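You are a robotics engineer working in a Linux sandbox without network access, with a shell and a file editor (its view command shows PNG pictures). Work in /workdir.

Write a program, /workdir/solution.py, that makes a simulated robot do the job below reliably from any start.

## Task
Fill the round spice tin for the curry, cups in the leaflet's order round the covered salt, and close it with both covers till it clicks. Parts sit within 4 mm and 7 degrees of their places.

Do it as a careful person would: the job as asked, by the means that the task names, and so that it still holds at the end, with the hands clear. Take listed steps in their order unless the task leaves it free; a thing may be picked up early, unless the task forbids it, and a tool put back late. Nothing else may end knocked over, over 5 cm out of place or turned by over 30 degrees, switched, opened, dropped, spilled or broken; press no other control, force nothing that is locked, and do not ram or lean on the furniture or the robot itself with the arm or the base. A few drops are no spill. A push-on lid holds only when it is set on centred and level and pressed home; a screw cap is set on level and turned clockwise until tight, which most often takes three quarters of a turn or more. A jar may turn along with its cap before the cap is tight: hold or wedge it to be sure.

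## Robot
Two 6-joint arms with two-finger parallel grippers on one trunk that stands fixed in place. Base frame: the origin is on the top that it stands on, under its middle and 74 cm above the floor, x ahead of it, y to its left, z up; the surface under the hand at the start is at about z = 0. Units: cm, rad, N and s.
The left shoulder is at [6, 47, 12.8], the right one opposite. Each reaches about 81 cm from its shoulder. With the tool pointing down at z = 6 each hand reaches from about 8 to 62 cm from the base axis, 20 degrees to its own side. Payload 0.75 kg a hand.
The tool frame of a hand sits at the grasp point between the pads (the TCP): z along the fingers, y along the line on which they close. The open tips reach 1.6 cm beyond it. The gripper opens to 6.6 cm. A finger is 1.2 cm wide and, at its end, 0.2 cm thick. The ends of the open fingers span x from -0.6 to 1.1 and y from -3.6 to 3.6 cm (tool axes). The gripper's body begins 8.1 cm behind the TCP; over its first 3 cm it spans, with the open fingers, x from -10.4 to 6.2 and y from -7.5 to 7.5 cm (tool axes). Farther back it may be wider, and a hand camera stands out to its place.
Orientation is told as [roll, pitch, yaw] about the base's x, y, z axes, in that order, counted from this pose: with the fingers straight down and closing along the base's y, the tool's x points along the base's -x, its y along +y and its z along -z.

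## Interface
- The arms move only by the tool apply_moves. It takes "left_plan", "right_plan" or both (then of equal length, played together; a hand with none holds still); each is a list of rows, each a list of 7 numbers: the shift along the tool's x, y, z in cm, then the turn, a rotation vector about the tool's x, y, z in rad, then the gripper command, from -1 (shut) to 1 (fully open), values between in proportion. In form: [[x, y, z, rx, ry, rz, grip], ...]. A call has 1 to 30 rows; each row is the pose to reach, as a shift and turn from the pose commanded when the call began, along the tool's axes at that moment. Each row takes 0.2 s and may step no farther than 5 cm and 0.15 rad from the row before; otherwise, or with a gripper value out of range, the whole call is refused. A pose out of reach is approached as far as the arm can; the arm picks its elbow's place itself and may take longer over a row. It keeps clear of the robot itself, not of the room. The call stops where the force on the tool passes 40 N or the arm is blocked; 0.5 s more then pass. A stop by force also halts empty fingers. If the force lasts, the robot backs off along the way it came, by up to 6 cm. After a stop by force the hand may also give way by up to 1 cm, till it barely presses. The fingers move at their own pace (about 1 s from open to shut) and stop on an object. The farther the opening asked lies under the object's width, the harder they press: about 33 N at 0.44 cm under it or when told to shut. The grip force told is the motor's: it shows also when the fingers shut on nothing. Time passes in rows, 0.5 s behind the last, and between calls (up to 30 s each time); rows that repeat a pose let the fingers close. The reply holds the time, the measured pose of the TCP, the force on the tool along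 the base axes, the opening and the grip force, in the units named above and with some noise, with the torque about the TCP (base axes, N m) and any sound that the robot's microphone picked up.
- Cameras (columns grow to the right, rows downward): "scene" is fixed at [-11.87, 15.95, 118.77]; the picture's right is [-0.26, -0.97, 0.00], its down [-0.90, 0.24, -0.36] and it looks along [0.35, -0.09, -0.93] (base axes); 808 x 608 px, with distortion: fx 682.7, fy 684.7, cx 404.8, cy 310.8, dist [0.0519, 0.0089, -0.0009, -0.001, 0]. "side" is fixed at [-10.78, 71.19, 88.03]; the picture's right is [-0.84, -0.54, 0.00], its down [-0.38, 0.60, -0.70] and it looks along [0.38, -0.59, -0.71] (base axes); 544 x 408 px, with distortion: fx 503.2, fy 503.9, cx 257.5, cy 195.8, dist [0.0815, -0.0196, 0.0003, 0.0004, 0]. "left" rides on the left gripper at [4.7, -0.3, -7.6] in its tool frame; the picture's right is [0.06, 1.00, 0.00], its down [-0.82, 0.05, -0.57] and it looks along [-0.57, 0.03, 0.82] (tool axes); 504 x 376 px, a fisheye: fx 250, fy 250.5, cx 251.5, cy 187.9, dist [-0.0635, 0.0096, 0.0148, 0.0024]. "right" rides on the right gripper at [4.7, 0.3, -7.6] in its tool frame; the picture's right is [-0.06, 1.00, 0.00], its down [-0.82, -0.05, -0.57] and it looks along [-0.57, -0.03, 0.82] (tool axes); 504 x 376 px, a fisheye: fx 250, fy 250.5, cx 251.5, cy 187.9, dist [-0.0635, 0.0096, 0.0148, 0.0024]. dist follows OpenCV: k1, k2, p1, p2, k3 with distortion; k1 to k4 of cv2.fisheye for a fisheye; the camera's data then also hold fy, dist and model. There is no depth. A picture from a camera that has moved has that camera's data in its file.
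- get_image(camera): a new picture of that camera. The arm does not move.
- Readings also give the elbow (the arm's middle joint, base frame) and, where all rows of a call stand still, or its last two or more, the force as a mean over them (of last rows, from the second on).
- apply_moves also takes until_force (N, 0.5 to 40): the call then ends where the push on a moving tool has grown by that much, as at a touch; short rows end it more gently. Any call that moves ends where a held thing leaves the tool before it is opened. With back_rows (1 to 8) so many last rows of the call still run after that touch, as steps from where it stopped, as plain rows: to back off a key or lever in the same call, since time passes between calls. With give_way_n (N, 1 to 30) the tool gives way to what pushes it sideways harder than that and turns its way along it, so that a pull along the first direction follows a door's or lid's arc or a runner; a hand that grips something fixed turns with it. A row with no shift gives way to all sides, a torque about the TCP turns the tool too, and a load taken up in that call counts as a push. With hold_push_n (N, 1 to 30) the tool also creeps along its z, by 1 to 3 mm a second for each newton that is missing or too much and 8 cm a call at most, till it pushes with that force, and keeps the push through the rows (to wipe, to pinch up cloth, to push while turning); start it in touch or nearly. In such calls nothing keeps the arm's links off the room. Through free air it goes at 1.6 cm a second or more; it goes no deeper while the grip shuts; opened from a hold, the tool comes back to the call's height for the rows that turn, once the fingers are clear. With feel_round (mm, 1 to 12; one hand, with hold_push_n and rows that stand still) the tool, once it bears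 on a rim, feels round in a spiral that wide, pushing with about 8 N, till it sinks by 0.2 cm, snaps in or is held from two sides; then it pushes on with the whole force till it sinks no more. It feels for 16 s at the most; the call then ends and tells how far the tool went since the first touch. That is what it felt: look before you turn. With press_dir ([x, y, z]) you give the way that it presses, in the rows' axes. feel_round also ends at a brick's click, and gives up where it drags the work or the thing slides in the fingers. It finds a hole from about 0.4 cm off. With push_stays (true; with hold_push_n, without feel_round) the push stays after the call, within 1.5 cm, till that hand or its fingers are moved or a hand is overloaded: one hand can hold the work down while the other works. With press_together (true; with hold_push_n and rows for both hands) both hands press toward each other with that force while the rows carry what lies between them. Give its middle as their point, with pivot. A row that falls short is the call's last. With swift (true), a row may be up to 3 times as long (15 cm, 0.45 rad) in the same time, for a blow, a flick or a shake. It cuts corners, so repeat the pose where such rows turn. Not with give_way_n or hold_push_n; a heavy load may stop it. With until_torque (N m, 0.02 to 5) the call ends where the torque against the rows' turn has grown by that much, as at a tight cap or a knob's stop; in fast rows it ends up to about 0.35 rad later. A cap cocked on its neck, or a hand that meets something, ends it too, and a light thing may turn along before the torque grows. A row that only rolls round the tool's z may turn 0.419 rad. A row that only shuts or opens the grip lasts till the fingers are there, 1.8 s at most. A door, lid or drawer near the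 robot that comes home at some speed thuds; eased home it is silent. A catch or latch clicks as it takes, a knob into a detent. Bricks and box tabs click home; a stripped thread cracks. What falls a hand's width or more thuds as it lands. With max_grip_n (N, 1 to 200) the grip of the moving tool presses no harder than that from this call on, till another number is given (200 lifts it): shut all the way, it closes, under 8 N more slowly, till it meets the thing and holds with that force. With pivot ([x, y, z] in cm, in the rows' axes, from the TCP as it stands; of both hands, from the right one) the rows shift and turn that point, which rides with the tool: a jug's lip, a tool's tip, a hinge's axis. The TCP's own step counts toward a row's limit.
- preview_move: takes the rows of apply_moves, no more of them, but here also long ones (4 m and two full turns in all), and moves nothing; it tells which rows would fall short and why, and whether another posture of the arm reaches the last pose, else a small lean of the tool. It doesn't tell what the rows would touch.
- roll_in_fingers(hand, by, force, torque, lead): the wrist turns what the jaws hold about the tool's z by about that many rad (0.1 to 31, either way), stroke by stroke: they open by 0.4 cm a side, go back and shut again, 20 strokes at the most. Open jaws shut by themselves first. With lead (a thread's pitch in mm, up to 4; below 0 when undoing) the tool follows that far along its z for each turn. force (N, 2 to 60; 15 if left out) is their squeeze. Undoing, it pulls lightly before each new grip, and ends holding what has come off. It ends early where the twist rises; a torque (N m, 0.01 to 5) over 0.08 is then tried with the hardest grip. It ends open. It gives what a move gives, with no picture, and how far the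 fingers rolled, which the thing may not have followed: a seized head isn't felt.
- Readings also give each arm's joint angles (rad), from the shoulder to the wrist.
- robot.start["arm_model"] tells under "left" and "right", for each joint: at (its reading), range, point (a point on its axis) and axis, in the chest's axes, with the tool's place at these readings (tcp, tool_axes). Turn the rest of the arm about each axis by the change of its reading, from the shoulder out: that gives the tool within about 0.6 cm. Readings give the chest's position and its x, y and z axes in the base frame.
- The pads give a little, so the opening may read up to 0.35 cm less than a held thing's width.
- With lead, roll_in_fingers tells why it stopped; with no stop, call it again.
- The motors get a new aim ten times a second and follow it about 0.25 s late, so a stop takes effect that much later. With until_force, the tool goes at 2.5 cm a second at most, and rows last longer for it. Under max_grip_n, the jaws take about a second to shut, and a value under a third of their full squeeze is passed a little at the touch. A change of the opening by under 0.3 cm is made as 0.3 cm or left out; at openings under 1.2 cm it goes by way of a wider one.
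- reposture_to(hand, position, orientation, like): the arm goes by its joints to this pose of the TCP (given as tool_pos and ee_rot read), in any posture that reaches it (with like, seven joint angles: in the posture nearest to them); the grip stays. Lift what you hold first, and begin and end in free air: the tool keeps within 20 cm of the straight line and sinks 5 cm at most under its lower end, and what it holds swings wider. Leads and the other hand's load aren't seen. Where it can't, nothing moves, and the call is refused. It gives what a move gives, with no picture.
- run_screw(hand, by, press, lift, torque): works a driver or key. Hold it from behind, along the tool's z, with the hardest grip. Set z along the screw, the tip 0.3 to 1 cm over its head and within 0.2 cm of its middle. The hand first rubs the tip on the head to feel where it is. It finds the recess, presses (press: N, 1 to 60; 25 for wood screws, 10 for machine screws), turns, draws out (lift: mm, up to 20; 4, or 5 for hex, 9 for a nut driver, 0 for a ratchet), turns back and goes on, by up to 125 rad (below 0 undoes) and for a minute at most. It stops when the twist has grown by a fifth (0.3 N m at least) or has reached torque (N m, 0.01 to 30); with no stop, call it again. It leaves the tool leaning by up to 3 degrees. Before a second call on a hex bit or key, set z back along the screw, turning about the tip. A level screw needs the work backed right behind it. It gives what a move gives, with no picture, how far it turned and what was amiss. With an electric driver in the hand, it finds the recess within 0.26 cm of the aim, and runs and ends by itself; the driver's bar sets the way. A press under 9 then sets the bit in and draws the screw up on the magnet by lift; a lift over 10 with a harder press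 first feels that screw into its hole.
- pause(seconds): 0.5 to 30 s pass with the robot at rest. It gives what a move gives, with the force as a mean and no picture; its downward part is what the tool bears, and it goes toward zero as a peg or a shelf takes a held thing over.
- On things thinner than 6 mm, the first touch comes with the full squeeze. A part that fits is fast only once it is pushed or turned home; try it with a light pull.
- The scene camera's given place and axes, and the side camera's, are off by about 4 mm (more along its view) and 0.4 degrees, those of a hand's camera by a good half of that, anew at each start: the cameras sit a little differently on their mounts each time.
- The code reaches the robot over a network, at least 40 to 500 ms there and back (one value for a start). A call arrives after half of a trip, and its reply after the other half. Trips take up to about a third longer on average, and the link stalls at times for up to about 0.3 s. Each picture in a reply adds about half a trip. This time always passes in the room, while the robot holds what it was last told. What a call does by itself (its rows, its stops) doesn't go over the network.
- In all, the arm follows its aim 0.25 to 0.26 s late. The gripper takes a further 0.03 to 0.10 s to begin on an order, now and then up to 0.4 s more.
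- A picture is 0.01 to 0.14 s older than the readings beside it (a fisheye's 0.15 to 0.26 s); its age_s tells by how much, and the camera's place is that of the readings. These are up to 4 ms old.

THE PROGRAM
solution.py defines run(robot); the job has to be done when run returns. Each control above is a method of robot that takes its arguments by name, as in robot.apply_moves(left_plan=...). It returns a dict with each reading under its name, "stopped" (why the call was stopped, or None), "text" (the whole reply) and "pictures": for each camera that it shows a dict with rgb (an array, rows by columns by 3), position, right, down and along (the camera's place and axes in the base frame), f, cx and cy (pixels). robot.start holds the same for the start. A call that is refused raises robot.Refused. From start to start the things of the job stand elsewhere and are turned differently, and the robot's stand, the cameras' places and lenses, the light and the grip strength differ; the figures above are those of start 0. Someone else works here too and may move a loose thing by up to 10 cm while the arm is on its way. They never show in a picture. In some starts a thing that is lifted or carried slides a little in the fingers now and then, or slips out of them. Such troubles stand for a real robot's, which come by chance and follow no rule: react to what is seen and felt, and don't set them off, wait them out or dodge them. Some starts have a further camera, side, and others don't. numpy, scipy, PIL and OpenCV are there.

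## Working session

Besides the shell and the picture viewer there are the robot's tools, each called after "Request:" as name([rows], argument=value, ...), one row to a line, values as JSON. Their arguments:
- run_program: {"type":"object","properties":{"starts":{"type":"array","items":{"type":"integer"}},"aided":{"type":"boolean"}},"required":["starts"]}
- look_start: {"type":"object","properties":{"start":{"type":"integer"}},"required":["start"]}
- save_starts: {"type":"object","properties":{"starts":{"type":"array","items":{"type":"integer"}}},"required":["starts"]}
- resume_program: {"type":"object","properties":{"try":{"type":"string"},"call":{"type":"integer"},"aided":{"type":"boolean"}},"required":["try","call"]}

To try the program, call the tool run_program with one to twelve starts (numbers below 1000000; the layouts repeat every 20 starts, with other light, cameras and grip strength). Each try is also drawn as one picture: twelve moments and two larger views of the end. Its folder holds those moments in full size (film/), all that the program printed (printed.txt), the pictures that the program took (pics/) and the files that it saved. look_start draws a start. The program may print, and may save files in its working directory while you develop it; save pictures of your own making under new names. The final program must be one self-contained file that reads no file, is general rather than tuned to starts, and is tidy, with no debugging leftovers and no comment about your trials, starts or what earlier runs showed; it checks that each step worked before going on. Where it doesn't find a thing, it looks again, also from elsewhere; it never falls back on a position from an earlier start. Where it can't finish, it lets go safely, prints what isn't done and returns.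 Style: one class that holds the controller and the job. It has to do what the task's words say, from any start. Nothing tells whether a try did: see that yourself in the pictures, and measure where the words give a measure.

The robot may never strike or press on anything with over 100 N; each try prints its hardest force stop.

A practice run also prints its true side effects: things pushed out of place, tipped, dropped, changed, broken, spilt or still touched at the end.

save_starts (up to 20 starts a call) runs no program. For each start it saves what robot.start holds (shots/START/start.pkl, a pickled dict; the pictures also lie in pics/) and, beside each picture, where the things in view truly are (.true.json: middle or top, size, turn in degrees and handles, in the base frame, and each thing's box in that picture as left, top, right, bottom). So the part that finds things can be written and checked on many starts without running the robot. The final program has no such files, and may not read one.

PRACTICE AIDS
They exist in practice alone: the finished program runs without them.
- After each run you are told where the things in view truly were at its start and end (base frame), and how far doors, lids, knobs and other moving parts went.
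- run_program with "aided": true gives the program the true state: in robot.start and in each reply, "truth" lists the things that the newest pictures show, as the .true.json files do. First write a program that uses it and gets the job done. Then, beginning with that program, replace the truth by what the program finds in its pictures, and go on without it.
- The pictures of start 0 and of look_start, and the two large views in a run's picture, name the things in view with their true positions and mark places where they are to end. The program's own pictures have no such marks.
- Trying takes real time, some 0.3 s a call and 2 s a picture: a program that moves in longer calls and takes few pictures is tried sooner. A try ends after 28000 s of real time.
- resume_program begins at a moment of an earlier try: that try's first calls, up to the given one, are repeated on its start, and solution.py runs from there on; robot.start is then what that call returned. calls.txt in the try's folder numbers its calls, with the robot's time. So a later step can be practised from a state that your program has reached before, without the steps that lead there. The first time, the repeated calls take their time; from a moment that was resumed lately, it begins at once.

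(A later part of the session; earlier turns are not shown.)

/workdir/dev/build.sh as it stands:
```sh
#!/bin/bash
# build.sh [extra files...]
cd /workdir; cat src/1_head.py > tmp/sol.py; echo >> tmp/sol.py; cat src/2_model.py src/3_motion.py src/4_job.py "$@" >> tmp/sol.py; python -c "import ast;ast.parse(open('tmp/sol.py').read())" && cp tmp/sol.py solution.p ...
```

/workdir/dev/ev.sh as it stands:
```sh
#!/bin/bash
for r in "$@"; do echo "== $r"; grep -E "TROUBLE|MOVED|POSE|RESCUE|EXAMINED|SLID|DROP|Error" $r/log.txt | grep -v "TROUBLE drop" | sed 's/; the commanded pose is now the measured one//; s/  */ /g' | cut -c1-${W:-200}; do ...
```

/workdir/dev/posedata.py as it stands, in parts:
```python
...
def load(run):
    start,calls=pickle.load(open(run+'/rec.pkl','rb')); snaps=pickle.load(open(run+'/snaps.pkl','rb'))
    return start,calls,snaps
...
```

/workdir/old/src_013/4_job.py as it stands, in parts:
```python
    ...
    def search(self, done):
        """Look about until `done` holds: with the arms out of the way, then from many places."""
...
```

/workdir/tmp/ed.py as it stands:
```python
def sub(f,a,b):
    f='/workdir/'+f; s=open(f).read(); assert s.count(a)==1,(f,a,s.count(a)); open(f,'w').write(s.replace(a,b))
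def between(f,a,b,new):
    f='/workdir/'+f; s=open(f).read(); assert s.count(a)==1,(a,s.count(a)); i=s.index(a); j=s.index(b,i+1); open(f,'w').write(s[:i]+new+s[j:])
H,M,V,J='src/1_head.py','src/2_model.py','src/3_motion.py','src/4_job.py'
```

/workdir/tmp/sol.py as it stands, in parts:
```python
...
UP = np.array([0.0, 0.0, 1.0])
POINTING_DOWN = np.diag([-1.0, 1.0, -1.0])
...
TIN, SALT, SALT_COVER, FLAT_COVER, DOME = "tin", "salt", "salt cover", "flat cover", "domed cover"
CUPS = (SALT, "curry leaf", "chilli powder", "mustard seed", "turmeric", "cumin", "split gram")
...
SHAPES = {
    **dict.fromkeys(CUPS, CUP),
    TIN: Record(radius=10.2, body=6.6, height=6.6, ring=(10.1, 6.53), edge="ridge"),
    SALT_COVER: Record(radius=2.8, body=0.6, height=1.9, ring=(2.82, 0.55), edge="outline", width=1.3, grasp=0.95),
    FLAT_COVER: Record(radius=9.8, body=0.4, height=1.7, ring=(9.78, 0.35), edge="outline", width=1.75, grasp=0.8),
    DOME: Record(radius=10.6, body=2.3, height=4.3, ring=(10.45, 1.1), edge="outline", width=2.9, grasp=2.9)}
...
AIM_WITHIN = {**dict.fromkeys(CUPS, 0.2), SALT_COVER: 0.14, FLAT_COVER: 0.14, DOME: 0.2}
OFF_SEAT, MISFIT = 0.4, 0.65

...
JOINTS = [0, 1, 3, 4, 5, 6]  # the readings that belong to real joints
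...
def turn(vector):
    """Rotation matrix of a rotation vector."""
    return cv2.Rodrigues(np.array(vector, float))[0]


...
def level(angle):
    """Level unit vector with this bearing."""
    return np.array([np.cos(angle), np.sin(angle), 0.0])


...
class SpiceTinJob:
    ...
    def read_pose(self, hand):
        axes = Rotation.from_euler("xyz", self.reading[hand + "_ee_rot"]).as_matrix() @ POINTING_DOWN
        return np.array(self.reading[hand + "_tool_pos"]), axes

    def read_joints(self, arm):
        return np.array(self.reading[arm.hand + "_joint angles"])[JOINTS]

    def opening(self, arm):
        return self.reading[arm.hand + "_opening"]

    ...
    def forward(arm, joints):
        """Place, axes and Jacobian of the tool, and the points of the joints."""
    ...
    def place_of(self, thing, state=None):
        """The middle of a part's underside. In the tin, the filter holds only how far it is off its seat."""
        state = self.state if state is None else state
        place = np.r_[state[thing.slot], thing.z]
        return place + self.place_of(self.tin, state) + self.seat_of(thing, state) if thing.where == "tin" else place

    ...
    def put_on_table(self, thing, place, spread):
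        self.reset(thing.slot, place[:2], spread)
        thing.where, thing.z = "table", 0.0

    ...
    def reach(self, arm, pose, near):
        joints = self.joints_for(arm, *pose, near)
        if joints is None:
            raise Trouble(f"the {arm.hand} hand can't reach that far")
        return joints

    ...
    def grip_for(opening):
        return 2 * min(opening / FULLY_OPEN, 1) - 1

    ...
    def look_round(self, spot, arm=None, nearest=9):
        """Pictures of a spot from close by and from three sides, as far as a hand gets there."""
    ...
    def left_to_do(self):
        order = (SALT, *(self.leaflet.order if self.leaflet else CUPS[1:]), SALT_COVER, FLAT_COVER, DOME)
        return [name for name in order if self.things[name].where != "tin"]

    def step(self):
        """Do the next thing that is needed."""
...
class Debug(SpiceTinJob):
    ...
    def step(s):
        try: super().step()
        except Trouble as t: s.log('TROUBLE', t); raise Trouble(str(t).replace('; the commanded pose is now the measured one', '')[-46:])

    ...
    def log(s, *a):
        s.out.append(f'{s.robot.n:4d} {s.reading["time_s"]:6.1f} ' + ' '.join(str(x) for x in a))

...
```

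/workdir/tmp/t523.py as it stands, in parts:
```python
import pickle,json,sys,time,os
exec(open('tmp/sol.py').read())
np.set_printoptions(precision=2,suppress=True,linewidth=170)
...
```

Request:
run_program(starts=[57,58,59,60,61,62,63,64,65,66,67,68], aided=true)

```text
start 57: the program ran to its end; ended at 705 s after 362 calls; force stops 0; side effects: none; picture: runs/034_start57/film.png
truly, at the start (base frame, cm): round spice tin middle [37.1, -3.6, 3.3], turned -179.0 degrees; salt cup middle [16.6, -21.6, 1.7], turned -14.0 degrees; turmeric cup middle [46.2, 11.6, 1.7], turned -175.0 degrees; mustard seed cup middle [19.2, 1.3, 1.7], turned 84.0 degrees; chilli powder cup middle [25.5, 29.2, 1.7], turned -157.0 degrees; curry leaf cup middle [31.2, 12.8, 1.7], turned 94.0 degrees; split gram cup middle [27.4, -44.0, 1.7], turned 91.0 degrees; cumin cup middle [8.4, 31.8, 1.7], turned 19.0 degrees; flat inner cover middle [54.3, 40.2, 0.9], turned 132.0 degrees; salt cover middle [19.7, -30.3, 1.0], turned -75.0 degrees; domed cover middle [46.7, -28.0, 2.1], turned -85.0 degrees; leaflet middle [71.9, -1.3, 13.3], turned -91.0 degrees
truly, at the end (base frame, cm): round spice tin middle [37.1, -3.5, 3.3], turned -178.0 degrees; salt cup middle [37.1, -3.4, 2.1], turned -27.0 degrees; mustard seed cup middle [31.7, -6.8, 2.1], turned 32.0 degrees; chilli powder cup middle [37.2, -9.9, 2.1], turned 165.0 degrees; split gram cup middle [42.6, -0.1, 2.1], turned 114.0 degrees; cumin cup middle [36.8, 2.9, 2.1], turned 12.0 degrees; flat inner cover middle [37.1, -3.5, 6.2], turned 79.0 degrees; salt cover middle [37.1, -3.4, 4.3], turned -76.0 degrees; domed cover middle [37.1, -3.5, 7.7], turned -53.0 degrees
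Setback: the left hand fell short of its goal.
The tin is filled and has clicked shut.
calls 362 time 705.1 cpu 34

start 58: the program ran to its end; ended at 588 s after 318 calls; force stops 0; side effects: none; picture: runs/034_start58/film.png
truly, at the start (base frame, cm): round spice tin middle [41.5, -1.5, 3.3], turned -88.0 degrees; salt cup middle [14.6, -30.9, 1.7], turned -90.0 degrees; turmeric cup middle [34.3, 17.8, 1.7], turned 142.0 degrees; mustard seed cup middle [24.7, -14.4, 1.7], turned 143.0 degrees; chilli powder cup middle [19.8, 16.6, 1.7], turned 53.0 degrees; curry leaf cup middle [20.8, 5.8, 1.7], turned 72.0 degrees; split gram cup middle [17.6, -4.6, 1.7], turned -30.0 degrees; cumin cup middle [31.1, 28.3, 1.7], turned 78.0 degrees; flat inner cover middle [41.2, 48.9, 0.9], turned -171.0 degrees; salt cover middle [38.5, -18.1, 1.0], turned 43.0 degrees; domed cover middle [52.3, -43.0, 2.1], turned -155.0 degrees; leaflet middle [69.9, -0.8, 13.3], turned -96.0 degrees
truly, at the end (base frame, cm): round spice tin middle [41.3, -1.9, 3.3], turned -87.0 degrees; salt cup middle [41.3, -1.8, 2.1], turned -78.0 degrees; turmeric cup middle [35.0, -2.1, 2.1], turned 9.0 degrees; mustard seed cup middle [38.4, -7.5, 2.1], turned 134.0 degrees; chilli powder cup middle [44.7, -7.3, 2.1], turned 60.0 degrees; curry leaf cup middle [47.6, -1.5, 2.1], turned 16.0 degrees; split gram cup middle [44.2, 3.8, 2.1], turned 43.0 degrees; cumin cup middle [37.8, 3.5, 2.1], turned 50.0 degrees; flat inner cover middle [41.2, -1.8, 6.3], turned 134.0 degrees; salt cover middle [41.3, -1.8, 4.3], turned 53.0 degrees; domed cover middle [41.3, -1.9, 7.7], turned -112.0 degrees
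Setback: ow 5 (left hand): the held thing left the tool.
The tin is filled and has clicked shut.
calls 318 time 587.9 cpu 30

start 59: the program ran to its end; ended at 506 s after 332 calls; force stops 0; side effects: none; picture: runs/034_start59/film.png
truly, at the start (base frame, cm): round spice tin middle [33.4, 7.3, 3.3], turned 5.0 degrees; salt cup middle [14.8, -33.2, 1.7], turned 156.0 degrees; turmeric cup middle [50.0, 1.5, 1.7], turned -122.0 degrees; mustard seed cup middle [15.6, 7.8, 1.7], turned -37.0 degrees; chilli powder cup middle [38.3, 26.5, 1.7], turned 154.0 degrees; curry leaf cup middle [8.1, 29.8, 1.7], turned -146.0 degrees; split gram cup middle [7.9, -21.1, 1.7], turned 143.0 degrees; cumin cup middle [25.2, 35.1, 1.7], turned -102.0 degrees; flat inner cover middle [43.4, 44.7, 0.9], turned -93.0 degrees; salt cover middle [22.6, -9.8, 1.0], turned 124.0 degrees; domed cover middle [47.7, -38.6, 2.1], turned 145.0 degrees; leaflet middle [67.7, 8.3, 13.3], turned -86.0 degrees
truly, at the end (base frame, cm): round spice tin middle [33.4, 7.3, 3.3], turned 5.0 degrees; salt cup middle [33.5, 7.3, 2.1], turned 4.0 degrees; turmeric cup middle [27.5, 10.0, 2.1], turned -61.0 degrees; mustard seed cup middle [28.2, 3.8, 2.1], turned 67.0 degrees; chilli powder cup middle [34.0, 1.0, 2.1], turned 93.0 degrees; curry leaf cup middle [39.2, 4.6, 2.1], turned -60.0 degrees; split gram cup middle [38.5, 11.0, 2.1], turned -109.0 degrees; cumin cup middle [32.9, 13.7, 2.1], turned -166.0 degrees; flat inner cover middle [33.4, 7.4, 6.3], turned -146.0 degrees; domed cover middle [33.4, 7.3, 7.7], turned -162.0 degrees
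The tin is filled and has clicked shut.
calls 332 time 505.8 cpu 31

start 60: the program ran to its end; ended at 651 s after 375 calls; force stops 0; side effects: none; picture: runs/034_start60/film.png
truly, at the start (base frame, cm): round spice tin middle [42.2, -5.5, 3.3], turned -98.0 degrees; salt cup middle [29.4, -45.0, 1.7], turned -91.0 degrees; turmeric cup middle [43.7, 16.4, 1.7], turned 50.0 degrees; mustard seed cup middle [44.1, -24.8, 1.7], turned 138.0 degrees; chilli powder cup middle [53.6, 11.6, 1.7], turned -23.0 degrees; curry leaf cup middle [22.9, 4.4, 1.7], turned 158.0 degrees; split gram cup middle [13.7, 4.6, 1.7], turned -75.0 degrees; cumin cup middle [26.9, 35.9, 1.7], turned 81.0 degrees; flat inner cover middle [54.1, 37.2, 0.9], turned 85.0 degrees; salt cover middle [20.5, -25.7, 1.0], turned 158.0 degrees; domed cover middle [48.0, -43.3, 2.1], turned -165.0 degrees
truly, at the end (base frame, cm): round spice tin middle [42.2, -5.5, 3.3], turned -98.0 degrees; salt cup middle [42.2, -5.4, 2.1], turned -47.0 degrees; turmeric cup middle [35.9, -4.5, 2.1], turned -68.0 degrees; mustard seed cup middle [38.3, -10.5, 2.1], turned 151.0 degrees; chilli powder cup middle [44.5, -11.3, 2.1], turned 155.0 degrees; curry leaf cup middle [48.5, -6.5, 2.1], turned 86.0 degrees; split gram cup middle [46.1, -0.4, 2.1], turned -106.0 degrees; cumin cup middle [39.8, 0.5, 2.1], turned 68.0 degrees; flat inner cover middle [42.2, -5.4, 6.2], turned 42.0 degrees; salt cover middle [42.2, -5.4, 4.3], turned 152.0 degrees; domed cover middle [42.2, -5.5, 7.7], turned -117.0 degrees
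Setback: w 9 (right hand): the held thing left the tool.
The tin is filled and has clicked shut.
calls 375 time 650.9 cpu 35

start 61: the program ran to its end; ended at 510 s after 333 calls; force stops 0; side effects: none; picture: runs/034_start61/film.png
truly, at the start (base frame, cm): round spice tin middle [46.6, 11.7, 3.3], turned -110.0 degrees; salt cup middle [23.8, 18.0, 1.7], turned 158.0 degrees; turmeric cup middle [17.4, 27.2, 1.7], turned 102.0 degrees; mustard seed cup middle [20.7, -14.1, 1.7], turned -122.0 degrees; chilli powder cup middle [34.9, 36.7, 1.7], turned -65.0 degrees; curry leaf cup middle [8.0, 32.3, 1.7], turned -76.0 degrees; split gram cup middle [51.5, -8.4, 1.7], turned 86.0 degrees; cumin cup middle [33.5, 54.1, 1.7], turned 157.0 degrees; flat inner cover middle [52.0, 42.5, 0.9], turned -99.0 degrees; salt cover middle [26.4, 5.3, 1.0], turned -140.0 degrees; domed cover middle [44.5, -26.8, 2.1], turned -102.0 degrees; leaflet middle [72.1, 8.1, 13.3], turned -92.0 degrees
truly, at the end (base frame, cm): round spice tin middle [47.0, 11.6, 3.3], turned -111.0 degrees; salt cup middle [47.1, 11.6, 2.1], turned 174.0 degrees; turmeric cup middle [41.2, 14.0, 2.1], turned 133.0 degrees; chilli powder cup middle [47.9, 5.3, 2.1], turned -141.0 degrees; curry leaf cup middle [53.0, 9.3, 2.1], turned 174.0 degrees; split gram cup middle [52.0, 15.7, 2.1], turned -114.0 degrees; cumin cup middle [46.0, 17.9, 2.1], turned 58.0 degrees; flat inner cover middle [47.0, 11.7, 6.3], turned -133.0 degrees; salt cover middle [47.1, 11.6, 4.3], turned -117.0 degrees; domed cover middle [47.0, 11.6, 7.7], turned -25.0 degrees
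The tin is filled and has clicked shut.
calls 333 time 510.1 cpu 31

start 62: the program ran to its end; ended at 476 s after 308 calls; force stops 0; side effects: none; picture: runs/034_start62/film.png
truly, at the start (base frame, cm): round spice tin middle [32.9, -5.2, 3.3], turned -88.0 degrees; salt cup middle [14.3, -1.5, 1.7], turned -59.0 degrees; turmeric cup middle [27.1, 11.0, 1.7], turned 6.0 degrees; mustard seed cup middle [12.2, -12.2, 1.7], turned 172.0 degrees; chilli powder cup middle [49.3, 8.8, 1.7], turned 158.0 degrees; curry leaf cup middle [21.3, 29.0, 1.7], turned 40.0 degrees; split gram cup middle [30.9, -24.2, 1.7], turned -89.0 degrees; cumin cup middle [9.9, 25.0, 1.7], turned 171.0 degrees; flat inner cover middle [45.9, 33.5, 0.9], turned 180.0 degrees; salt cover middle [44.6, -23.9, 1.0], turned 169.0 degrees; domed cover middle [39.3, -43.2, 2.1], turned 79.0 degrees; leaflet middle [67.7, -10.9, 13.3], turned -92.0 degrees
truly, at the end (base frame, cm): round spice tin middle [32.7, -5.4, 3.3], turned -87.0 degrees; salt cup middle [32.8, -5.3, 2.1], turned -81.0 degrees; turmeric cup middle [26.3, -5.6, 2.1], turned -118.0 degrees; mustard seed cup middle [29.8, -10.9, 2.1], turned 144.0 degrees; chilli powder cup middle [36.1, -10.7, 2.1], turned 113.0 degrees; curry leaf cup middle [39.1, -5.1, 2.1], turned -13.0 degrees; split gram cup middle [35.7, 0.3, 2.1], turned -68.0 degrees; cumin cup middle [29.3, 0.1, 2.1], turned -173.0 degrees; flat inner cover middle [32.7, -5.3, 6.3], turned 136.0 degrees; salt cover middle [32.8, -5.3, 4.3], turned -165.0 degrees; domed cover middle [32.7, -5.4, 7.7], turned 131.0 degrees
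Setback: the curry leaf is not where it was.
The tin is filled and has clicked shut.
calls 308 time 476.0 cpu 31

start 63: the program ran to its end; ended at 584 s after 359 calls; force stops 0; side effects: none; picture: runs/034_start63/film.png
truly, at the start (base frame, cm): round spice tin middle [43.0, 6.1, 3.3], turned 7.0 degrees; salt cup middle [24.8, -14.5, 1.7], turned -96.0 degrees; turmeric cup middle [21.0, 0.5, 1.7], turned -8.0 degrees; mustard seed cup middle [36.4, -15.5, 1.7], turned 143.0 degrees; chilli powder cup middle [3.2, 13.8, 1.7], turned -79.0 degrees; curry leaf cup middle [24.8, 10.5, 1.7], turned 115.0 degrees; split gram cup middle [45.8, -22.2, 1.7], turned -126.0 degrees; cumin cup middle [14.8, 11.3, 1.7], turned 89.0 degrees; flat inner cover middle [42.4, 33.5, 0.9], turned 123.0 degrees; salt cover middle [15.6, -35.3, 1.0], turned 135.0 degrees; domed cover middle [48.6, -45.6, 2.1], turned -117.0 degrees; leaflet middle [68.3, -1.6, 13.3], turned -89.0 degrees
truly, at the end (base frame, cm): round spice tin middle [42.6, 5.5, 3.3], turned 8.0 degrees; salt cup middle [42.7, 5.4, 2.1], turned -56.0 degrees; turmeric cup middle [36.8, 8.0, 2.1], turned 34.0 degrees; mustard seed cup middle [37.6, 1.7, 2.1], turned 103.0 degrees; chilli powder cup middle [43.5, -0.8, 2.1], turned -85.0 degrees; curry leaf cup middle [48.6, 3.1, 2.1], turned 144.0 degrees; split gram cup middle [47.7, 9.5, 2.1], turned 41.0 degrees; cumin cup middle [41.8, 11.9, 2.1], turned 72.0 degrees; flat inner cover middle [42.7, 5.6, 6.3], turned 96.0 degrees; salt cover middle [42.7, 5.4, 4.3], turned -93.0 degrees; domed cover middle [42.6, 5.5, 7.7], turned -64.0 degrees
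Setback: the salt is not where it was.
The tin is filled and has clicked shut.
calls 359 time 583.5 cpu 33

start 64: the program ran to its end; ended at 570 s after 350 calls; force stops 0; side effects: none; picture: runs/034_start64/film.png
truly, at the start (base frame, cm): round spice tin middle [40.0, 0.0, 3.3], turned -90.0 degrees; salt cup middle [44.9, -17.2, 1.7], turned 98.0 degrees; turmeric cup middle [52.0, 16.2, 1.7], turned -92.0 degrees; mustard seed cup middle [56.2, 4.8, 1.7], turned -96.0 degrees; chilli powder cup middle [16.8, 2.4, 1.7], turned -171.0 degrees; curry leaf cup middle [28.1, 18.7, 1.7], turned 104.0 degrees; split gram cup middle [17.0, -7.3, 1.7], turned -36.0 degrees; cumin cup middle [24.7, 39.6, 1.7], turned 145.0 degrees; flat inner cover middle [60.2, 36.2, 0.9], turned 122.0 degrees; salt cover middle [32.3, -27.7, 1.0], turned 72.0 degrees; domed cover middle [55.0, -38.4, 2.1], turned -26.0 degrees; leaflet middle [72.4, 0.0, 13.3], turned -90.0 degrees
truly, at the end (base frame, cm): round spice tin middle [40.0, 0.1, 3.3], turned -90.0 degrees; salt cup middle [39.9, 0.0, 2.1], turned 116.0 degrees; turmeric cup middle [33.7, 0.1, 2.1], turned 117.0 degrees; mustard seed cup middle [36.8, -5.4, 2.1], turned -148.0 degrees; chilli powder cup middle [43.3, -5.4, 2.1], turned 42.0 degrees; curry leaf cup middle [46.3, 0.0, 2.1], turned 135.0 degrees; split gram cup middle [43.2, 5.5, 2.1], turned 100.0 degrees; cumin cup middle [36.8, 5.6, 2.1], turned 103.0 degrees; flat inner cover middle [40.1, 0.1, 6.2], turned 78.0 degrees; salt cover middle [39.9, 0.0, 4.3], turned 92.0 degrees; domed cover middle [40.0, 0.1, 7.7], turned 16.0 degrees
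The tin is filled and has clicked shut.
calls 350 time 570.2 cpu 32

start 65: the program ran to its end; ended at 622 s after 420 calls; force stops 0; side effects: none; picture: runs/034_start65/film.png
truly, at the start (base frame, cm): round spice tin middle [37.3, 5.0, 3.3], turned -89.0 degrees; salt cup middle [21.0, -7.5, 1.7], turned -64.0 degrees; turmeric cup middle [28.1, 23.7, 1.7], turned -6.0 degrees; mustard seed cup middle [31.5, -13.0, 1.7], turned 48.0 degrees; chilli powder cup middle [11.6, 25.7, 1.7], turned -87.0 degrees; curry leaf cup middle [11.9, 9.9, 1.7], turned 104.0 degrees; split gram cup middle [42.9, -11.9, 1.7], turned 40.0 degrees; cumin cup middle [46.7, 20.8, 1.7], turned 174.0 degrees; flat inner cover middle [42.1, 43.1, 0.9], turned -66.0 degrees; salt cover middle [7.7, -25.3, 1.0], turned -145.0 degrees; domed cover middle [36.4, -34.5, 2.1], turned 74.0 degrees; leaflet middle [63.4, -7.0, 13.3], turned -87.0 degrees
truly, at the end (base frame, cm): round spice tin middle [37.0, 4.9, 3.3], turned -89.0 degrees; salt cup middle [37.0, 5.0, 2.1], turned -94.0 degrees; turmeric cup middle [30.7, 5.0, 2.1], turned 36.0 degrees; mustard seed cup middle [33.9, -0.7, 2.1], turned 48.0 degrees; chilli powder cup middle [40.3, -0.6, 2.1], turned -84.0 degrees; curry leaf cup middle [43.4, 5.0, 2.1], turned 4.0 degrees; split gram cup middle [40.1, 10.5, 2.1], turned -163.0 degrees; cumin cup middle [33.8, 10.3, 2.1], turned 139.0 degrees; flat inner cover middle [37.1, 4.9, 6.2], turned -115.0 degrees; salt cover middle [37.0, 5.0, 4.3], turned -171.0 degrees; domed cover middle [37.0, 4.9, 7.7], turned 109.0 degrees
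Setback: the salt is not where it was.
Setback: ow 6 (left hand): the held thing left the tool.
Setback: ow 7 (left hand): the held thing left the tool.
The tin is filled and has clicked shut.
calls 420 time 621.9 cpu 39

start 66: the program ran to its end; ended at 635 s after 370 calls; force stops 0; side effects: none; picture: runs/034_start66/film.png
truly, at the start (base frame, cm): round spice tin middle [35.0, -10.0, 3.3], turned -90.0 degrees; salt cup middle [16.8, -9.2, 1.7], turned 113.0 degrees; turmeric cup middle [30.4, 6.5, 1.7], turned -135.0 degrees; mustard seed cup middle [17.3, -20.9, 1.7], turned 106.0 degrees; chilli powder cup middle [13.3, 10.7, 1.7], turned -9.0 degrees; curry leaf cup middle [19.7, -0.4, 1.7], turned -166.0 degrees; split gram cup middle [39.6, -29.0, 1.7], turned 133.0 degrees; cumin cup middle [13.1, 21.4, 1.7], turned 26.0 degrees; flat inner cover middle [37.6, 32.3, 0.9], turned -41.0 degrees; salt cover middle [25.0, -42.0, 1.0], turned 105.0 degrees; domed cover middle [55.7, -51.3, 2.1], turned 118.0 degrees; leaflet middle [65.6, -11.2, 13.3], turned -90.0 degrees
truly, at the end (base frame, cm): round spice tin middle [35.1, -10.0, 3.3], turned -90.0 degrees; flat inner cover middle [35.1, -9.9, 6.2], turned -91.0 degrees; domed cover middle [35.1, -10.0, 7.7], turned 175.0 degrees
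Setback: the flat cover lies askew.
The tin is filled and has clicked shut.
calls 370 time 635.1 cpu 44

start 67: the program ran to its end; ended at 510 s after 330 calls; force stops 0; side effects: none; picture: runs/034_start67/film.png
truly, at the start (base frame, cm): round spice tin middle [38.6, -0.9, 3.3], turned -82.0 degrees; salt cup middle [19.8, -21.0, 1.7], turned 45.0 degrees; turmeric cup middle [21.6, 8.2, 1.7], turned 153.0 degrees; mustard seed cup middle [16.4, -33.6, 1.7], turned 79.0 degrees; chilli powder cup middle [56.7, 3.3, 1.7], turned 72.0 degrees; curry leaf cup middle [19.3, 26.3, 1.7], turned -168.0 degrees; split gram cup middle [35.2, -19.6, 1.7], turned -78.0 degrees; cumin cup middle [25.2, 17.6, 1.7], turned 22.0 degrees; flat inner cover middle [40.0, 41.6, 0.9], turned 31.0 degrees; salt cover middle [18.1, -9.6, 1.0], turned -141.0 degrees; domed cover middle [52.0, -37.5, 2.1], turned 104.0 degrees; leaflet middle [72.9, 1.2, 13.3], turned -88.0 degrees
truly, at the end (base frame, cm): round spice tin middle [38.6, -0.9, 3.3], turned -82.0 degrees; salt cup middle [38.6, -0.8, 2.1], turned 37.0 degrees; turmeric cup middle [32.3, -1.7, 2.1], turned -140.0 degrees; mustard seed cup middle [36.2, -6.8, 2.1], turned 84.0 degrees; chilli powder cup middle [42.6, -5.9, 2.1], turned 48.0 degrees; curry leaf cup middle [44.9, -0.1, 2.1], turned -127.0 degrees; split gram cup middle [40.9, 5.0, 2.1], turned -59.0 degrees; cumin cup middle [34.8, 4.1, 2.1], turned 17.0 degrees; flat inner cover middle [38.7, -1.0, 6.3], turned -15.0 degrees; salt cover middle [38.6, -0.8, 4.3], turned -160.0 degrees; domed cover middle [38.6, -0.9, 7.7], turned 147.0 degrees
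Setback: w 8 (right hand): the held thing left the tool.
The tin is filled and has clicked shut.
calls 330 time 509.7 cpu 31

start 68: the program ran to its end; ended at 570 s after 313 calls; force stops 0; side effects: none; picture: runs/034_start68/film.png
truly, at the start (base frame, cm): round spice tin middle [31.8, 1.6, 3.3], turned 180.0 degrees; salt cup middle [20.9, -19.7, 1.7], turned -106.0 degrees; turmeric cup middle [13.6, 7.6, 1.7], turned -177.0 degrees; mustard seed cup middle [39.1, -14.7, 1.7], turned -59.0 degrees; chilli powder cup middle [22.8, 18.6, 1.7], turned -112.0 degrees; curry leaf cup middle [-3.6, 33.3, 1.7], turned -150.0 degrees; split gram cup middle [10.9, -0.6, 1.7], turned 111.0 degrees; cumin cup middle [20.3, 37.6, 1.7], turned -104.0 degrees; flat inner cover middle [39.1, 28.3, 0.9], turned -82.0 degrees; salt cover middle [20.5, -33.9, 1.0], turned 120.0 degrees; domed cover middle [39.5, -35.2, 2.1], turned -86.0 degrees; leaflet middle [62.3, 2.1, 13.3], turned -88.0 degrees
truly, at the end (base frame, cm): round spice tin middle [31.6, 1.4, 3.3], turned 180.0 degrees; salt cup middle [31.7, 1.3, 2.1], turned -104.0 degrees; turmeric cup middle [26.1, -1.7, 2.1], turned -81.0 degrees; mustard seed cup middle [31.5, -5.0, 2.1], turned -20.0 degrees; chilli powder cup middle [37.2, -1.9, 2.1], turned -100.0 degrees; curry leaf cup middle [37.2, 4.4, 2.1], turned -174.0 degrees; split gram cup middle [31.6, 7.8, 2.1], turned -13.0 degrees; flat inner cover middle [31.6, 1.5, 6.3], turned -112.0 degrees; salt cover middle [31.7, 1.3, 4.3], turned 138.0 degrees; domed cover middle [31.6, 1.4, 7.7], turned -43.0 degrees
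The tin is filled and has clicked shut.
calls 313 time 569.7 cpu 27
```

```bash
cd /workdir; W=170 dev/ev.sh runs/034_start{57,66,65} | grep -v SLID | sed 's/views.*//'; echo; n=$(grep -n "fell short" runs/034_start57/log.txt | head -1 | cut -d: -f1); sed -n "$((n-7)),$((n+2))p" runs/034_start57/log.txt | sed 's/  */ /g' | cut -c1-330; echo;  n=$(grep -n "lies askew" runs/034_start66/log.txt | head -1 | cut -d: -f1); sed -n "$((n-18)),$((n))p" runs/034_start66/log.txt | sed 's/  */ /g' | grep -v TEXT| cut -c1-170; grep -E "RELEASED" runs/034_start66/log.txt | cut -c1-120
```

```text
== runs/034_start57
 172 329.7 TROUBLE the left hand fell short of its goal
 325 624.4 POSE flat cover at [37.2 -3.64] score 0.65 mid [37.1 -3.67 5.6 ] up [-0.03 0. 1. ] tilt 2 true [37.1, -3.5, 6.2] 0 
== runs/034_start66
 263 431.8 POSE flat cover at [ 35.35 -10.17] score 0.61 mid [ 35.1 -10.09 5.9 ] up [-0.09 -0.03 1. ] tilt 5 true [35.3, -9.9, 6.6] 5 
 263 431.8 TROUBLE the flat cover lies askew
 273 453.6 POSE flat cover at [ 34.91 -10.14] score 0.65 mid [ 35.1 -10.11 5.93] up [-0.02 -0.03 1. ] tilt 2 true [35.3, -9.9, 6.6] 5 
 279 469.3 POSE flat cover at [ 35.1 -10.11] score 0.66 mid [ 35.1 -10.11 5.94] up [-0.03 -0.03 1. ] tilt 2 true [35.3, -9.9, 6.6] 5 
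 279 469.3 RESCUE flat cover right cost -1.0 slant -2 open 2.75 lean None
 293 502.6 EXAMINED flat cover [ 34.91 -10.14] True table
 327 556.9 POSE flat cover at [ 34.89 -10.19] score 0.66 mid [ 34.89 -10.2 5.49] up [0.02 0.02 1. ] tilt 2 true [35.1, -9.9, 6.2] 0 
== runs/034_start65
 15 27.3 MOVED salt [21.0, -7.5, 1.7] [21.8, 0.5, 1.7] 0 -64.0 -64.0
 15 27.3 TROUBLE the salt is not where it was
 26 47.6 EXAMINED salt [21.26 0.55] True table
 61 91.7 TROUBLE stopped in row 6 (left hand): the held thing left the tool
 73 111.5 EXAMINED curry leaf [11.2 10.11] True table
 238 354.2 TROUBLE stopped in row 7 (left hand): the held thing left the tool
 250 374.9 EXAMINED split gram [13.98 0.58] True table
 382 554.2 POSE flat cover at [36.84 5.15] score 0.60 mid [36.8 5.14 5.57] up [ 0.01 -0. 1. ] tilt 1 true [37.2, 5.1, 6.2] 1 

 167 316.2 look scene 9 
 167 316.2 PICK cumin [ 8.59 31.7 0. ] left cost 2.1 lean -5 shift 0.25 head -110 
 168 323.7 move l 15 by [-23.19 31.53 2.84] err [-0.03 -0.12 0.26] [-1.6 -0.5 0.4] F [ 1. -6. 1.] op 6.59 b [ -8 1 -1 8 6 -14]
 169 323.7 look left 1 inn [-0.05 -0.04 -0.02]
 170 327.1 move l 7 by [ 0.09 0.17 -6.53] err [ 0.13 -0.06 0.1 ] [-0.2 -0. -0.1] F [-1. -0. 4.] op 6.59 b [-2 3 2 9 4 -6]
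 171 327.1 look left 1 inn [ 0.01 0.06 -0.01]
 172 329.7 TEXT {} ["left hand out of reach, approached as far as the arm can: row 5 (row 5: the arm would meet the robot's body; short by 0.4 cm and 0.0 rad)"] None
 172 329.7 TROUBLE the left hand fell short of its goal
 173 332.8 move l 9 by [0. 0. 7.72] err [-0.05 0.21 -0.33] [ 0.2 -0.3 0.1] F [ 0. -1. -5.] op 6.59 b [ -9 5 -11 14 13 -18]
 174 337.2 move l 15 by [21.05 20.48 10.32] err [-0.19 -0.06 -0.15] [-2.3 0.7 -0.5] F [-5. -1. -4.] op 6.59 b [ 20 -2 -11 -22 -2 20]

 248 404.8 look left 1 inn [-0.01 -0. -0.13] HELD 1.00 off [ 0.79 -0.03 2.45] at [ 34.93 -10.19 5.74] tilt [-0.5 0.6] true [35.3, -9.9] [4.8, 8.5] 5
 249 407.8 fingers 3.35 -> 3.34 0.1 shift [ 0. 0.04 -0. ]
 250 409.9 move l 5 by [0. 0. 2.47] err [ 0.08 0.11 -0.31] [ 0.2 0. -0.1] F [-0. -1. -4.] op 3.34 b [ -1 -17 1 4 -4 1]
 251 409.9 RELEASED flat cover [35.3, -9.9, 6.6] [4.8, 8.5] tilt 5 tin [35.1, -9.9, 3.3]
 251 409.9 look left 1 missed {'domed cover', 'flat cover'} inn [ 0.02 -0. -0. ]
 252 413.6 move l 10 by [ 7.17 14.85 5.59] err [-0.11 -0.16 0.43] [-0.7 0. 0.3] F [-1. 0. -3.] op 6.61 b [ -1 -12 5 -5 -4 -6]
 253 413.6 look left 2 inn [-0.08 0.01 0.07]
 254 417.0 move l 9 by [-10.99 -7.26 -0.5 ] err [0.18 0.13 0.1 ] [ 0.2 -0.3 -0.3] F [ 1. -1. -2.] op 6.61 b [ 2 -12 8 0 -8 2]
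 255 417.0 look left 3 inn [ 0.06 -0.02 -0.04]
 256 420.3 move l 9 by [-12.83 -4.71 -0.06] err [-0.08 0.02 0.04] [-0.1 -0.3 0.1] F [-2. 14. -4.] op 6.61 b [-2 -5 -3 5 -1 -2]
 257 420.3 look left 2 inn [ 0.06 -0.01 -0.02]
 258 425.1 move l 16 by [24.11 11.99 -0.01] err [ 0. -0.02 0.13] [-0.2 0.3 0.2] F [-10. 10. -4.] op 6.61 b [ 1 -10 9 -3 -9 -5]
 259 425.1 look left 2 inn [-0.07 0.04 0.06]
 260 428.5 move l 9 by [-11.07 -7.48 -0.18] err [ 0.03 0.03 -0.41] [ 0.2 -0.2 -0.3] F [ 6. -10. 2.] op 6.61 b [ 0 -8 -7 3 4 0]
 261 428.5 look left 3 inn [ 0.02 -0.03 -0.04]
 262 431.8 move l 9 by [-12.62 -4.67 0.45] err [0.04 0. 0.26] [-0.1 -0.4 0.1] F [-2. 11. -3.] op 6.61 b [-2 -8 1 9 -1 -1]
 263 431.8 look left 2 inn [ 0.05 -0. -0.02]
 263 431.8 POSE flat cover at [ 35.35 -10.17] score 0.61 mid [ 35.1 -10.09 5.9 ] up [-0.09 -0.03 1. ] tilt 5 true [35.3, -9.9, 6.6] 5 views [259, 261, 263]
 263 431.8 TROUBLE the flat cover lies askew
  35   60.1    RELEASED salt [35.0, -9.9, 2.1] [0.4, 3.8] tilt 0 tin [35.0, -10.0, 3.3]
  61   99.2    RELEASED curry leaf [41.4, -10.0, 2.1] [0.4, 3.8] tilt 0 tin [35.1, -10.0, 3.3]
  87  142.8    RELEASED chilli powder [38.4, -15.4, 2.1] [0.4, 3.8] tilt 0 tin [35.1, -9.9, 3.3]
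 113  184.2    RELEASED mustard seed [31.9, -15.4, 2.1] [0.4, 3.8] tilt 0 tin [35.1, -9.9, 3.3]
 139  225.5    RELEASED turmeric [28.7, -10.0, 2.1] [0.4, 3.8] tilt 0 tin [35.1, -9.9, 3.3]
 166  268.4    RELEASED cumin [31.8, -4.5, 2.1] [0.4, 3.8] tilt 0 tin [35.1, -9.9, 3.3]
 191  306.6    RELEASED split gram [38.3, -4.4, 2.1] [0.4, 3.8] tilt 0 tin [35.1, -9.9, 3.3]
 222  356.8    RELEASED salt cover [35.1, -9.9, 4.3] [3.3, 5.2] tilt 0 tin [35.1, -9.9, 3.3]
 251  409.9    RELEASED flat cover [35.3, -9.9, 6.6] [4.8, 8.5] tilt 5 tin [35.1, -9.9, 3.3]
 293  502.6    RELEASED flat cover [34.2, -37.3, 0.9] [0.0, 1.7] tilt 0 tin [35.1, -10.0, 3.3]
 321  546.9    RELEASED flat cover [35.1, -9.9, 6.2] [5.3, 7.2] tilt 0 tin [35.1, -10.0, 3.3]
 369  630.2    RELEASED domed cover [35.1, -10.0, 7.7] [5.6, 9.9] tilt 0 tin [35.1, -10.0, 3.3]
```

```bash
cd /workdir; cat > tmp/fl.py <<'E'
import re,glob,numpy as np
rows=[]
for f in sorted(glob.glob('runs/0[123]*_start*/log.txt')):
    if int(f[5:8])<19: continue
    for l in open(f):
        m=re.search(r'POSE flat cover at \[(.*?)\] score (\S+) mid \[(.*?)\] up \[(.*?)\] tilt \d+ true \[(.*?)\] (\d+)',l)
        if m:
            at,mid,up=(np.array(m[k].split(),float) for k in (1,3,4)); tr=np.array(m[5].split(','),float)
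            if 5<tr[2]<7.5: rows.append((mid[2]-5.6,9.8*np.hypot(*up[:2]),np.linalg.norm(mid[:2]-at),tr[2],int(m[6]),f.split('/')[1]))
lev=np.array([r[:3] for r in rows if r[4]<=2]); print(len(lev),'level: dz mean %.2f sd %.2f max %.2f | tilt*R mean %.2f max %.2f | xy max %.2f'%(lev[:,0].mean(),lev[:,0].std(),lev[:,0].max(),lev[:,1].mean(),lev[:,1].max(),lev[:,2].max()))
print('level misfit top',np.sort(np.hypot(lev[:,0],lev[:,2])+lev[:,1])[-6:].round(2), 'dz top',np.sort(lev[:,0])[-6:].round(2))
for r in rows:
    if r[4]>2: print('askew dz %.2f tR %.2f xy %.2f true z %.1f tilt %d %s'%r)
E
python tmp/fl.py; n=$(grep -n "PUT flat cover" runs/034_start66/log.txt | head -1 | cut -d: -f1); sed -n "${n},$((n+19))p" runs/034_start66/log.txt | sed 's/  */ /g; s/ b \[.*//' | grep -v TEXT| cut -c1-170
```

```text
47 level: dz mean -0.02 sd 0.07 max 0.11 | tilt*R mean 0.19 max 0.42 | xy max 0.24
level misfit top [0.45 0.45 0.45 0.46 0.47 0.48] dz top [0.07 0.07 0.09 0.09 0.1  0.11]
askew dz 0.26 tR 0.63 xy 0.19 true z 6.5 tilt 4 019_start20
askew dz 0.28 tR 0.63 xy 0.15 true z 6.5 tilt 4 019_start20
askew dz 0.28 tR 0.75 xy 0.05 true z 6.5 tilt 4 019_start20
askew dz 0.32 tR 0.63 xy 0.02 true z 6.6 tilt 4 019_start20
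askew dz 0.44 tR 0.63 xy 0.20 true z 6.6 tilt 4 019_start20
askew dz 0.36 tR 0.53 xy 0.02 true z 6.6 tilt 4 019_start20
askew dz 0.22 tR 0.75 xy 0.06 true z 6.6 tilt 5 019_start21
askew dz 0.29 tR 0.92 xy 0.26 true z 6.6 tilt 5 019_start21
askew dz 0.28 tR 0.90 xy 0.09 true z 6.6 tilt 5 019_start21
askew dz 0.33 tR 1.06 xy 0.06 true z 6.6 tilt 6 019_start25
askew dz 0.32 tR 1.06 xy 0.19 true z 6.6 tilt 6 019_start25
askew dz 0.33 tR 1.12 xy 0.01 true z 6.6 tilt 6 019_start25
askew dz 0.30 tR 0.88 xy 0.06 true z 6.6 tilt 5 019_start27
askew dz 0.37 tR 0.79 xy 0.24 true z 6.6 tilt 5 019_start27
askew dz 0.35 tR 1.00 xy 0.03 true z 6.6 tilt 5 019_start27
askew dz 0.33 tR 0.83 xy 0.22 true z 6.6 tilt 5 019_start31
askew dz 0.22 tR 1.21 xy 0.28 true z 6.6 tilt 5 019_start31
askew dz 0.21 tR 1.12 xy 0.13 true z 6.6 tilt 5 019_start31
askew dz 0.43 tR 1.20 xy 0.11 true z 6.6 tilt 9 019_start33
askew dz 0.30 tR 1.49 xy 0.42 true z 6.6 tilt 9 019_start33
askew dz 0.31 tR 1.43 xy 0.01 true z 6.6 tilt 9 019_start33
askew dz 0.30 tR 0.93 xy 0.26 true z 6.6 tilt 5 034_start66
askew dz 0.33 tR 0.35 xy 0.19 true z 6.6 tilt 5 034_start66
askew dz 0.34 tR 0.42 xy 0.00 true z 6.6 tilt 5 034_start66
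 239 389.9 PUT flat cover [ 34.91 -10.11 5.4 ] head -63
 240 395.4 move l 19 by [ -2.29 -41.7 2.08] err [ 0.11 0.01 -0.64] [ 1.1 -0.3 0.2] F [-5. 11. -3.] op 1.71
 241 395.4 look left 0 inn [-0. -0. 0.02] HELD 1.00 off [ 0.79 -0.07 2.46] at [ 35.02 -10.05 9.49] tilt [-0.3 -0.9] true [35.3, -9.7] [9.2, 11.3] 1
 242 397.6 move l 3 by [-0.09 -0.03 -0.8 ] err [-0.16 -0. -0.38] [ 0.3 0.1 -0.1] F [ 6. -13. -0.] op 1.71
 243 397.6 look left 0 inn [-0. -0. 0.] HELD 1.00 off [ 0.79 -0.08 2.44] at [ 34.74 -10.1 8.33] tilt [ 0.4 -0.7] true [35.1, -9.8] [8.0, 10.1] 1
 244 399.8 move l 3 by [ 0.16 0.02 -1.04] err [ 0.04 -0.1 0.43] [-0.1 -0.2 -0. ] F [ 5. -11. -1.] op 1.71
 245 399.8 look left 0 inn [-0. -0. 0.] HELD 1.00 off [ 0.79 -0.07 2.43] at [ 34.96 -10.21 7.74] tilt [-0.2 0.1] true [35.3, -9.9] [7.5, 9.4] 0
 246 402.8 move l 7 by [-0.04 0.09 -2.29] err [ 0.05 -0.09 0.56] [-0.7 -0.6 -0.3] F [-1. -2. 5.] op 1.75
 247 404.8 bear 2 [-0.01 -0.08 0.49] F [-0.72, -1.1, 5.96]
 248 404.8 look left 1 inn [-0.01 -0. -0.13] HELD 1.00 off [ 0.79 -0.03 2.45] at [ 34.93 -10.19 5.74] tilt [-0.5 0.6] true [35.3, -9.9] [4.8, 8.5] 5
 249 407.8 fingers 3.35 -> 3.34 0.1 shift [ 0. 0.04 -0. ]
 250 409.9 move l 5 by [0. 0. 2.47] err [ 0.08 0.11 -0.31] [ 0.2 0. -0.1] F [-0. -1. -4.] op 3.34
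 251 409.9 RELEASED flat cover [35.3, -9.9, 6.6] [4.8, 8.5] tilt 5 tin [35.1, -9.9, 3.3]
 251 409.9 look left 1 missed {'domed cover', 'flat cover'} inn [ 0.02 -0. -0. ]
 252 413.6 move l 10 by [ 7.17 14.85 5.59] err [-0.11 -0.16 0.43] [-0.7 0. 0.3] F [-1. 0. -3.] op 6.61
 253 413.6 look left 2 inn [-0.08 0.01 0.07]
 254 417.0 move l 9 by [-10.99 -7.26 -0.5 ] err [0.18 0.13 0.1 ] [ 0.2 -0.3 -0.3] F [ 1. -1. -2.] op 6.61
 255 417.0 look left 3 inn [ 0.06 -0.02 -0.04]
 256 420.3 move l 9 by [-12.83 -4.71 -0.06] err [-0.08 0.02 0.04] [-0.1 -0.3 0.1] F [-2. 14. -4.] op 6.61
 257 420.3 look left 2 inn [ 0.06 -0.01 -0.02]
```

```bash
cd /workdir; python - <<'E'
exec(open('tmp/ed.py').read())
sub(H,'OFF_SEAT, MISFIT = 0.4, 0.65','OFF_SEAT, MISFIT = 0.4, 0.6')
E
dev/build.sh; cat > tmp/lay.py <<'E'
import pickle,json,numpy as np
NM={'round spice tin':'tin','flat inner cover':'flat cover'}
nm=lambda n:NM.get(n,n.replace(' cup',''))
R={'tin':10.2,'flat cover':9.8,'domed cover':10.6}
L=[]
for s in range(20):
    T={}
    for k in (s,500+s,520+s,540+s):
        for cn in('scene','side','left','right'): T.update({nm(t['name']):t for t in json.load(open(f'shots/{k}/pics/000_{cn}.true.json'))['things']})
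    L.append({n:(t['centre'][0],t['centre'][1],t['yaw']) for n,t in T.items()})
pickle.dump(L,open('tmp/layouts.pkl','wb'))
np.set_printoptions(precision=1,suppress=True,linewidth=200)
for n in L[0]:
    a=np.array([l[n] for l in L if n in l]); sh=np.array([np.hypot(a[:,0]-6,a[:,1]-y) for y in(47,-47)]).min(0)
    print('%-14s'%n,len(a),'x',a[:,0].min(),a[:,0].max(),'y',a[:,1].min(),a[:,1].max(),'near shoulder %.1f..%.1f'%(sh.min(),sh.max()),'trunk %.1f'%np.hypot(a[:,0],a[:,1]).min())
g=[min(np.hypot(l[a][0]-l[b][0],l[a][1]-l[b][1])-R.get(a,2.8)-R.get(b,2.8) for a in l for b in l if a<b and 'leaflet' not in(a,b)) for l in L]
print('min gaps',np.sort(g))
E
python tmp/lay.py
```

```text
tin            20 x 18.6 47.3 y -10.7 14.2 near shoulder 38.4..62.0 trunk 21.5
salt           20 x 12.9 44.9 y -45.0 18.0 near shoulder 16.4..49.0 trunk 14.4
turmeric       20 x 11.9 56.3 y -2.8 42.9 near shoulder 22.0..67.0 trunk 15.6
mustard seed   20 x 12.1 56.2 y -50.5 7.8 near shoulder 17.0..65.6 trunk 17.0
chilli powder  20 x 3.2 56.7 y 2.0 45.3 near shoulder 15.8..66.9 trunk 10.9
curry leaf     20 x -3.6 43.3 y -7.2 33.3 near shoulder 14.8..48.7 trunk 15.5
split gram     20 x 7.9 54.3 y -44.0 4.6 near shoulder 21.6..60.4 trunk 10.9
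cumin          20 x 8.4 51.1 y 2.5 55.7 near shoulder 15.4..63.3 trunk 18.6
flat cover     20 x 37.6 60.2 y 28.3 49.4 near shoulder 32.9..55.3 trunk 48.3
salt cover     20 x 7.7 44.6 y -42.0 5.3 near shoulder 15.1..46.4 trunk 20.5
domed cover    20 x 36.4 59.5 y -51.3 -24.8 near shoulder 32.9..54.5 trunk 50.2
leaflet        19 x 60.6 74.0 y -11.2 10.6 near shoulder 65.6..81.8 trunk 61.5
min gaps [3.  3.5 3.6 3.6 3.6 3.7 3.9 3.9 4.2 4.3 4.3 4.4 4.4 4.4 4.5 4.6 4.7 4.8 5.1 5.4]
```

```bash
cd /workdir; cat > dev/t_layouts.py <<'E'
# planner + routes on made-up layouts, with ideal kinematics and no vision
import pickle,sys,time
exec(open('tmp/sol.py').read())
np.set_printoptions(precision=1,suppress=True,linewidth=200)
L=pickle.load(open('tmp/layouts.pkl','rb'))
def layout(seed):
    r=np.random.default_rng(seed)
    while True:
        P={}
        lf=L[r.integers(20)].get('leaflet',(70,0,-90)); yaw=np.radians(lf[2]+90+r.normal()*2)
        leaf=Record(place=np.r_[lf[0],lf[1],0]+[*r.normal(size=2)*2,0]-9.9*level(yaw),yaw=yaw,order=list(CUPS[1:]))
        for n in (TIN,FLAT_COVER,DOME,SALT_COVER,*CUPS):
            R=SHAPES[n].radius
            for _ in range(200):
                p=np.r_[L[r.integers(20)][n][:2]+r.normal(size=2)*4,0]
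                loc=(p-leaf.place)@turn(yaw*UP); sh=min(np.hypot(p[0]-6,p[1]-y) for y in(47,-47))
                if sh<11.8+R or sh>(68 if R<5 else 63 if n==TIN else 57) or np.hypot(*p[:2])<8+R or (loc[0]>-R-2.5 and abs(loc[1])<21+R+2.5) or p[0]<-4: continue
                if all(np.linalg.norm(p-q)-R-SHAPES[m].radius>3 for m,q in P.items()): P[n]=p; break
            else: break
        else: return P,leaf,r.uniform(-.52,.52)
class Sim(SpiceTinJob):
    def follow(s,arm,poses,free=True,fine=False):
        j=s.read_joints(arm)
        for p in poses: j=s.reach(arm,p,j)
        p,R=s.forward(arm,j)[:2]; a=np.zeros(7); a[JOINTS]=j; h=arm.hand
        s.reading={**s.reading,h+'_joint angles':a,h+'_tool_pos':p,h+'_ee_rot':Rotation.from_matrix(R@POINTING_DOWN).as_euler('xyz')}
    def look(s,c): return Record(seen=set(s.things),missed=set())
    def set_fingers(s,arm,o,**k):
        arm.grip=s.grip_for(o); s.reading={**s.reading,arm.hand+'_opening':o or s.cur.shape.width}
    def bear_down(s,*a): pass
    def press(s,*a): pass
    def check_level(s,thing,arm): s.nviews.append(len(s.look_round(s.place_of(thing),arm)))
    def plan(s,t):
        w=super().plan(t); s.cur=t; s.ways.append((t.name,round(float(w.cost),1),w.spot is not None)); return w
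for seed in range(int(sys.argv[1]),int(sys.argv[2])):
    st=pickle.load(open(f'shots/{500+seed%80}/start.pkl','rb')); job=Sim(Record(start=st)); job.early_views=[]
    P,job.leaflet,t=layout(seed); job.ways=[]; job.nviews=[]
    for n,p in P.items(): job.put_on_table(job.things[n],p,0.1)
    job.state[job.turn_slot]=t; job.surveyed=job.seats_read=True; tr=[]
    job.nviews.append(len(job.look_round(P[TIN])))
    while job.left_to_do() and len(tr)<5 and len(job.ways)<30:
        try: job.step()
        except Trouble as e: tr.append(str(e)+' @'+job.left_to_do()[0]+str(job.place_of(job.things[job.left_to_do()[0]])[:2])); job.upset=True
    print(seed,'FAIL' if job.left_to_do() else 'ok','tin',P[TIN][:2],'relays',sum(w[2] for w in job.ways),'maxcost',max([w[1] for w in job.ways],default=0),'noviews'*(0 in job.nviews),tr or '',flush=True)
E
export OMP_NUM_THREADS=1; (timeout 560 python dev/t_layouts.py 0 100 > tmp/la.txt 2>&1 &); timeout 560 python dev/t_layouts.py 100 200 > tmp/lb.txt 2>&1; cat tmp/l[ab].txt | wc -l; cat tmp/l[ab].txt | grep -E "FAIL|@|noviews|Error" | cut -c1-300; cat tmp/l[ab].txt | sed -n 's/.*maxcost \([0-9.]*\).*/\1/p' | sort -n | tail -8 | tr '\n' ' '
```

```text
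144
158 ok tin [35.3 -0.2] relays 0 maxcost 2.0  ['the left arm has no free way @curry leaf[ 2.6 32.2]']
162 ok tin [35.5 -5.3] relays 1 maxcost 1.9  ['the left arm has no free way @curry leaf[ 2.1 32.7]']
3.3 3.3 3.4 3.5 3.6 3.6 3.7 4.2 
```

```bash
cd /workdir; dev/build.sh; md5sum solution.py; diff old/solution_033.py solution.py; cp solution.py old/solution_035.py
```

```text
55ef4f29cac8b6e88c52e0ea6d107f09  solution.py
44c44
< OFF_SEAT, MISFIT = 0.4, 0.65
---
> OFF_SEAT, MISFIT = 0.4, 0.6
```

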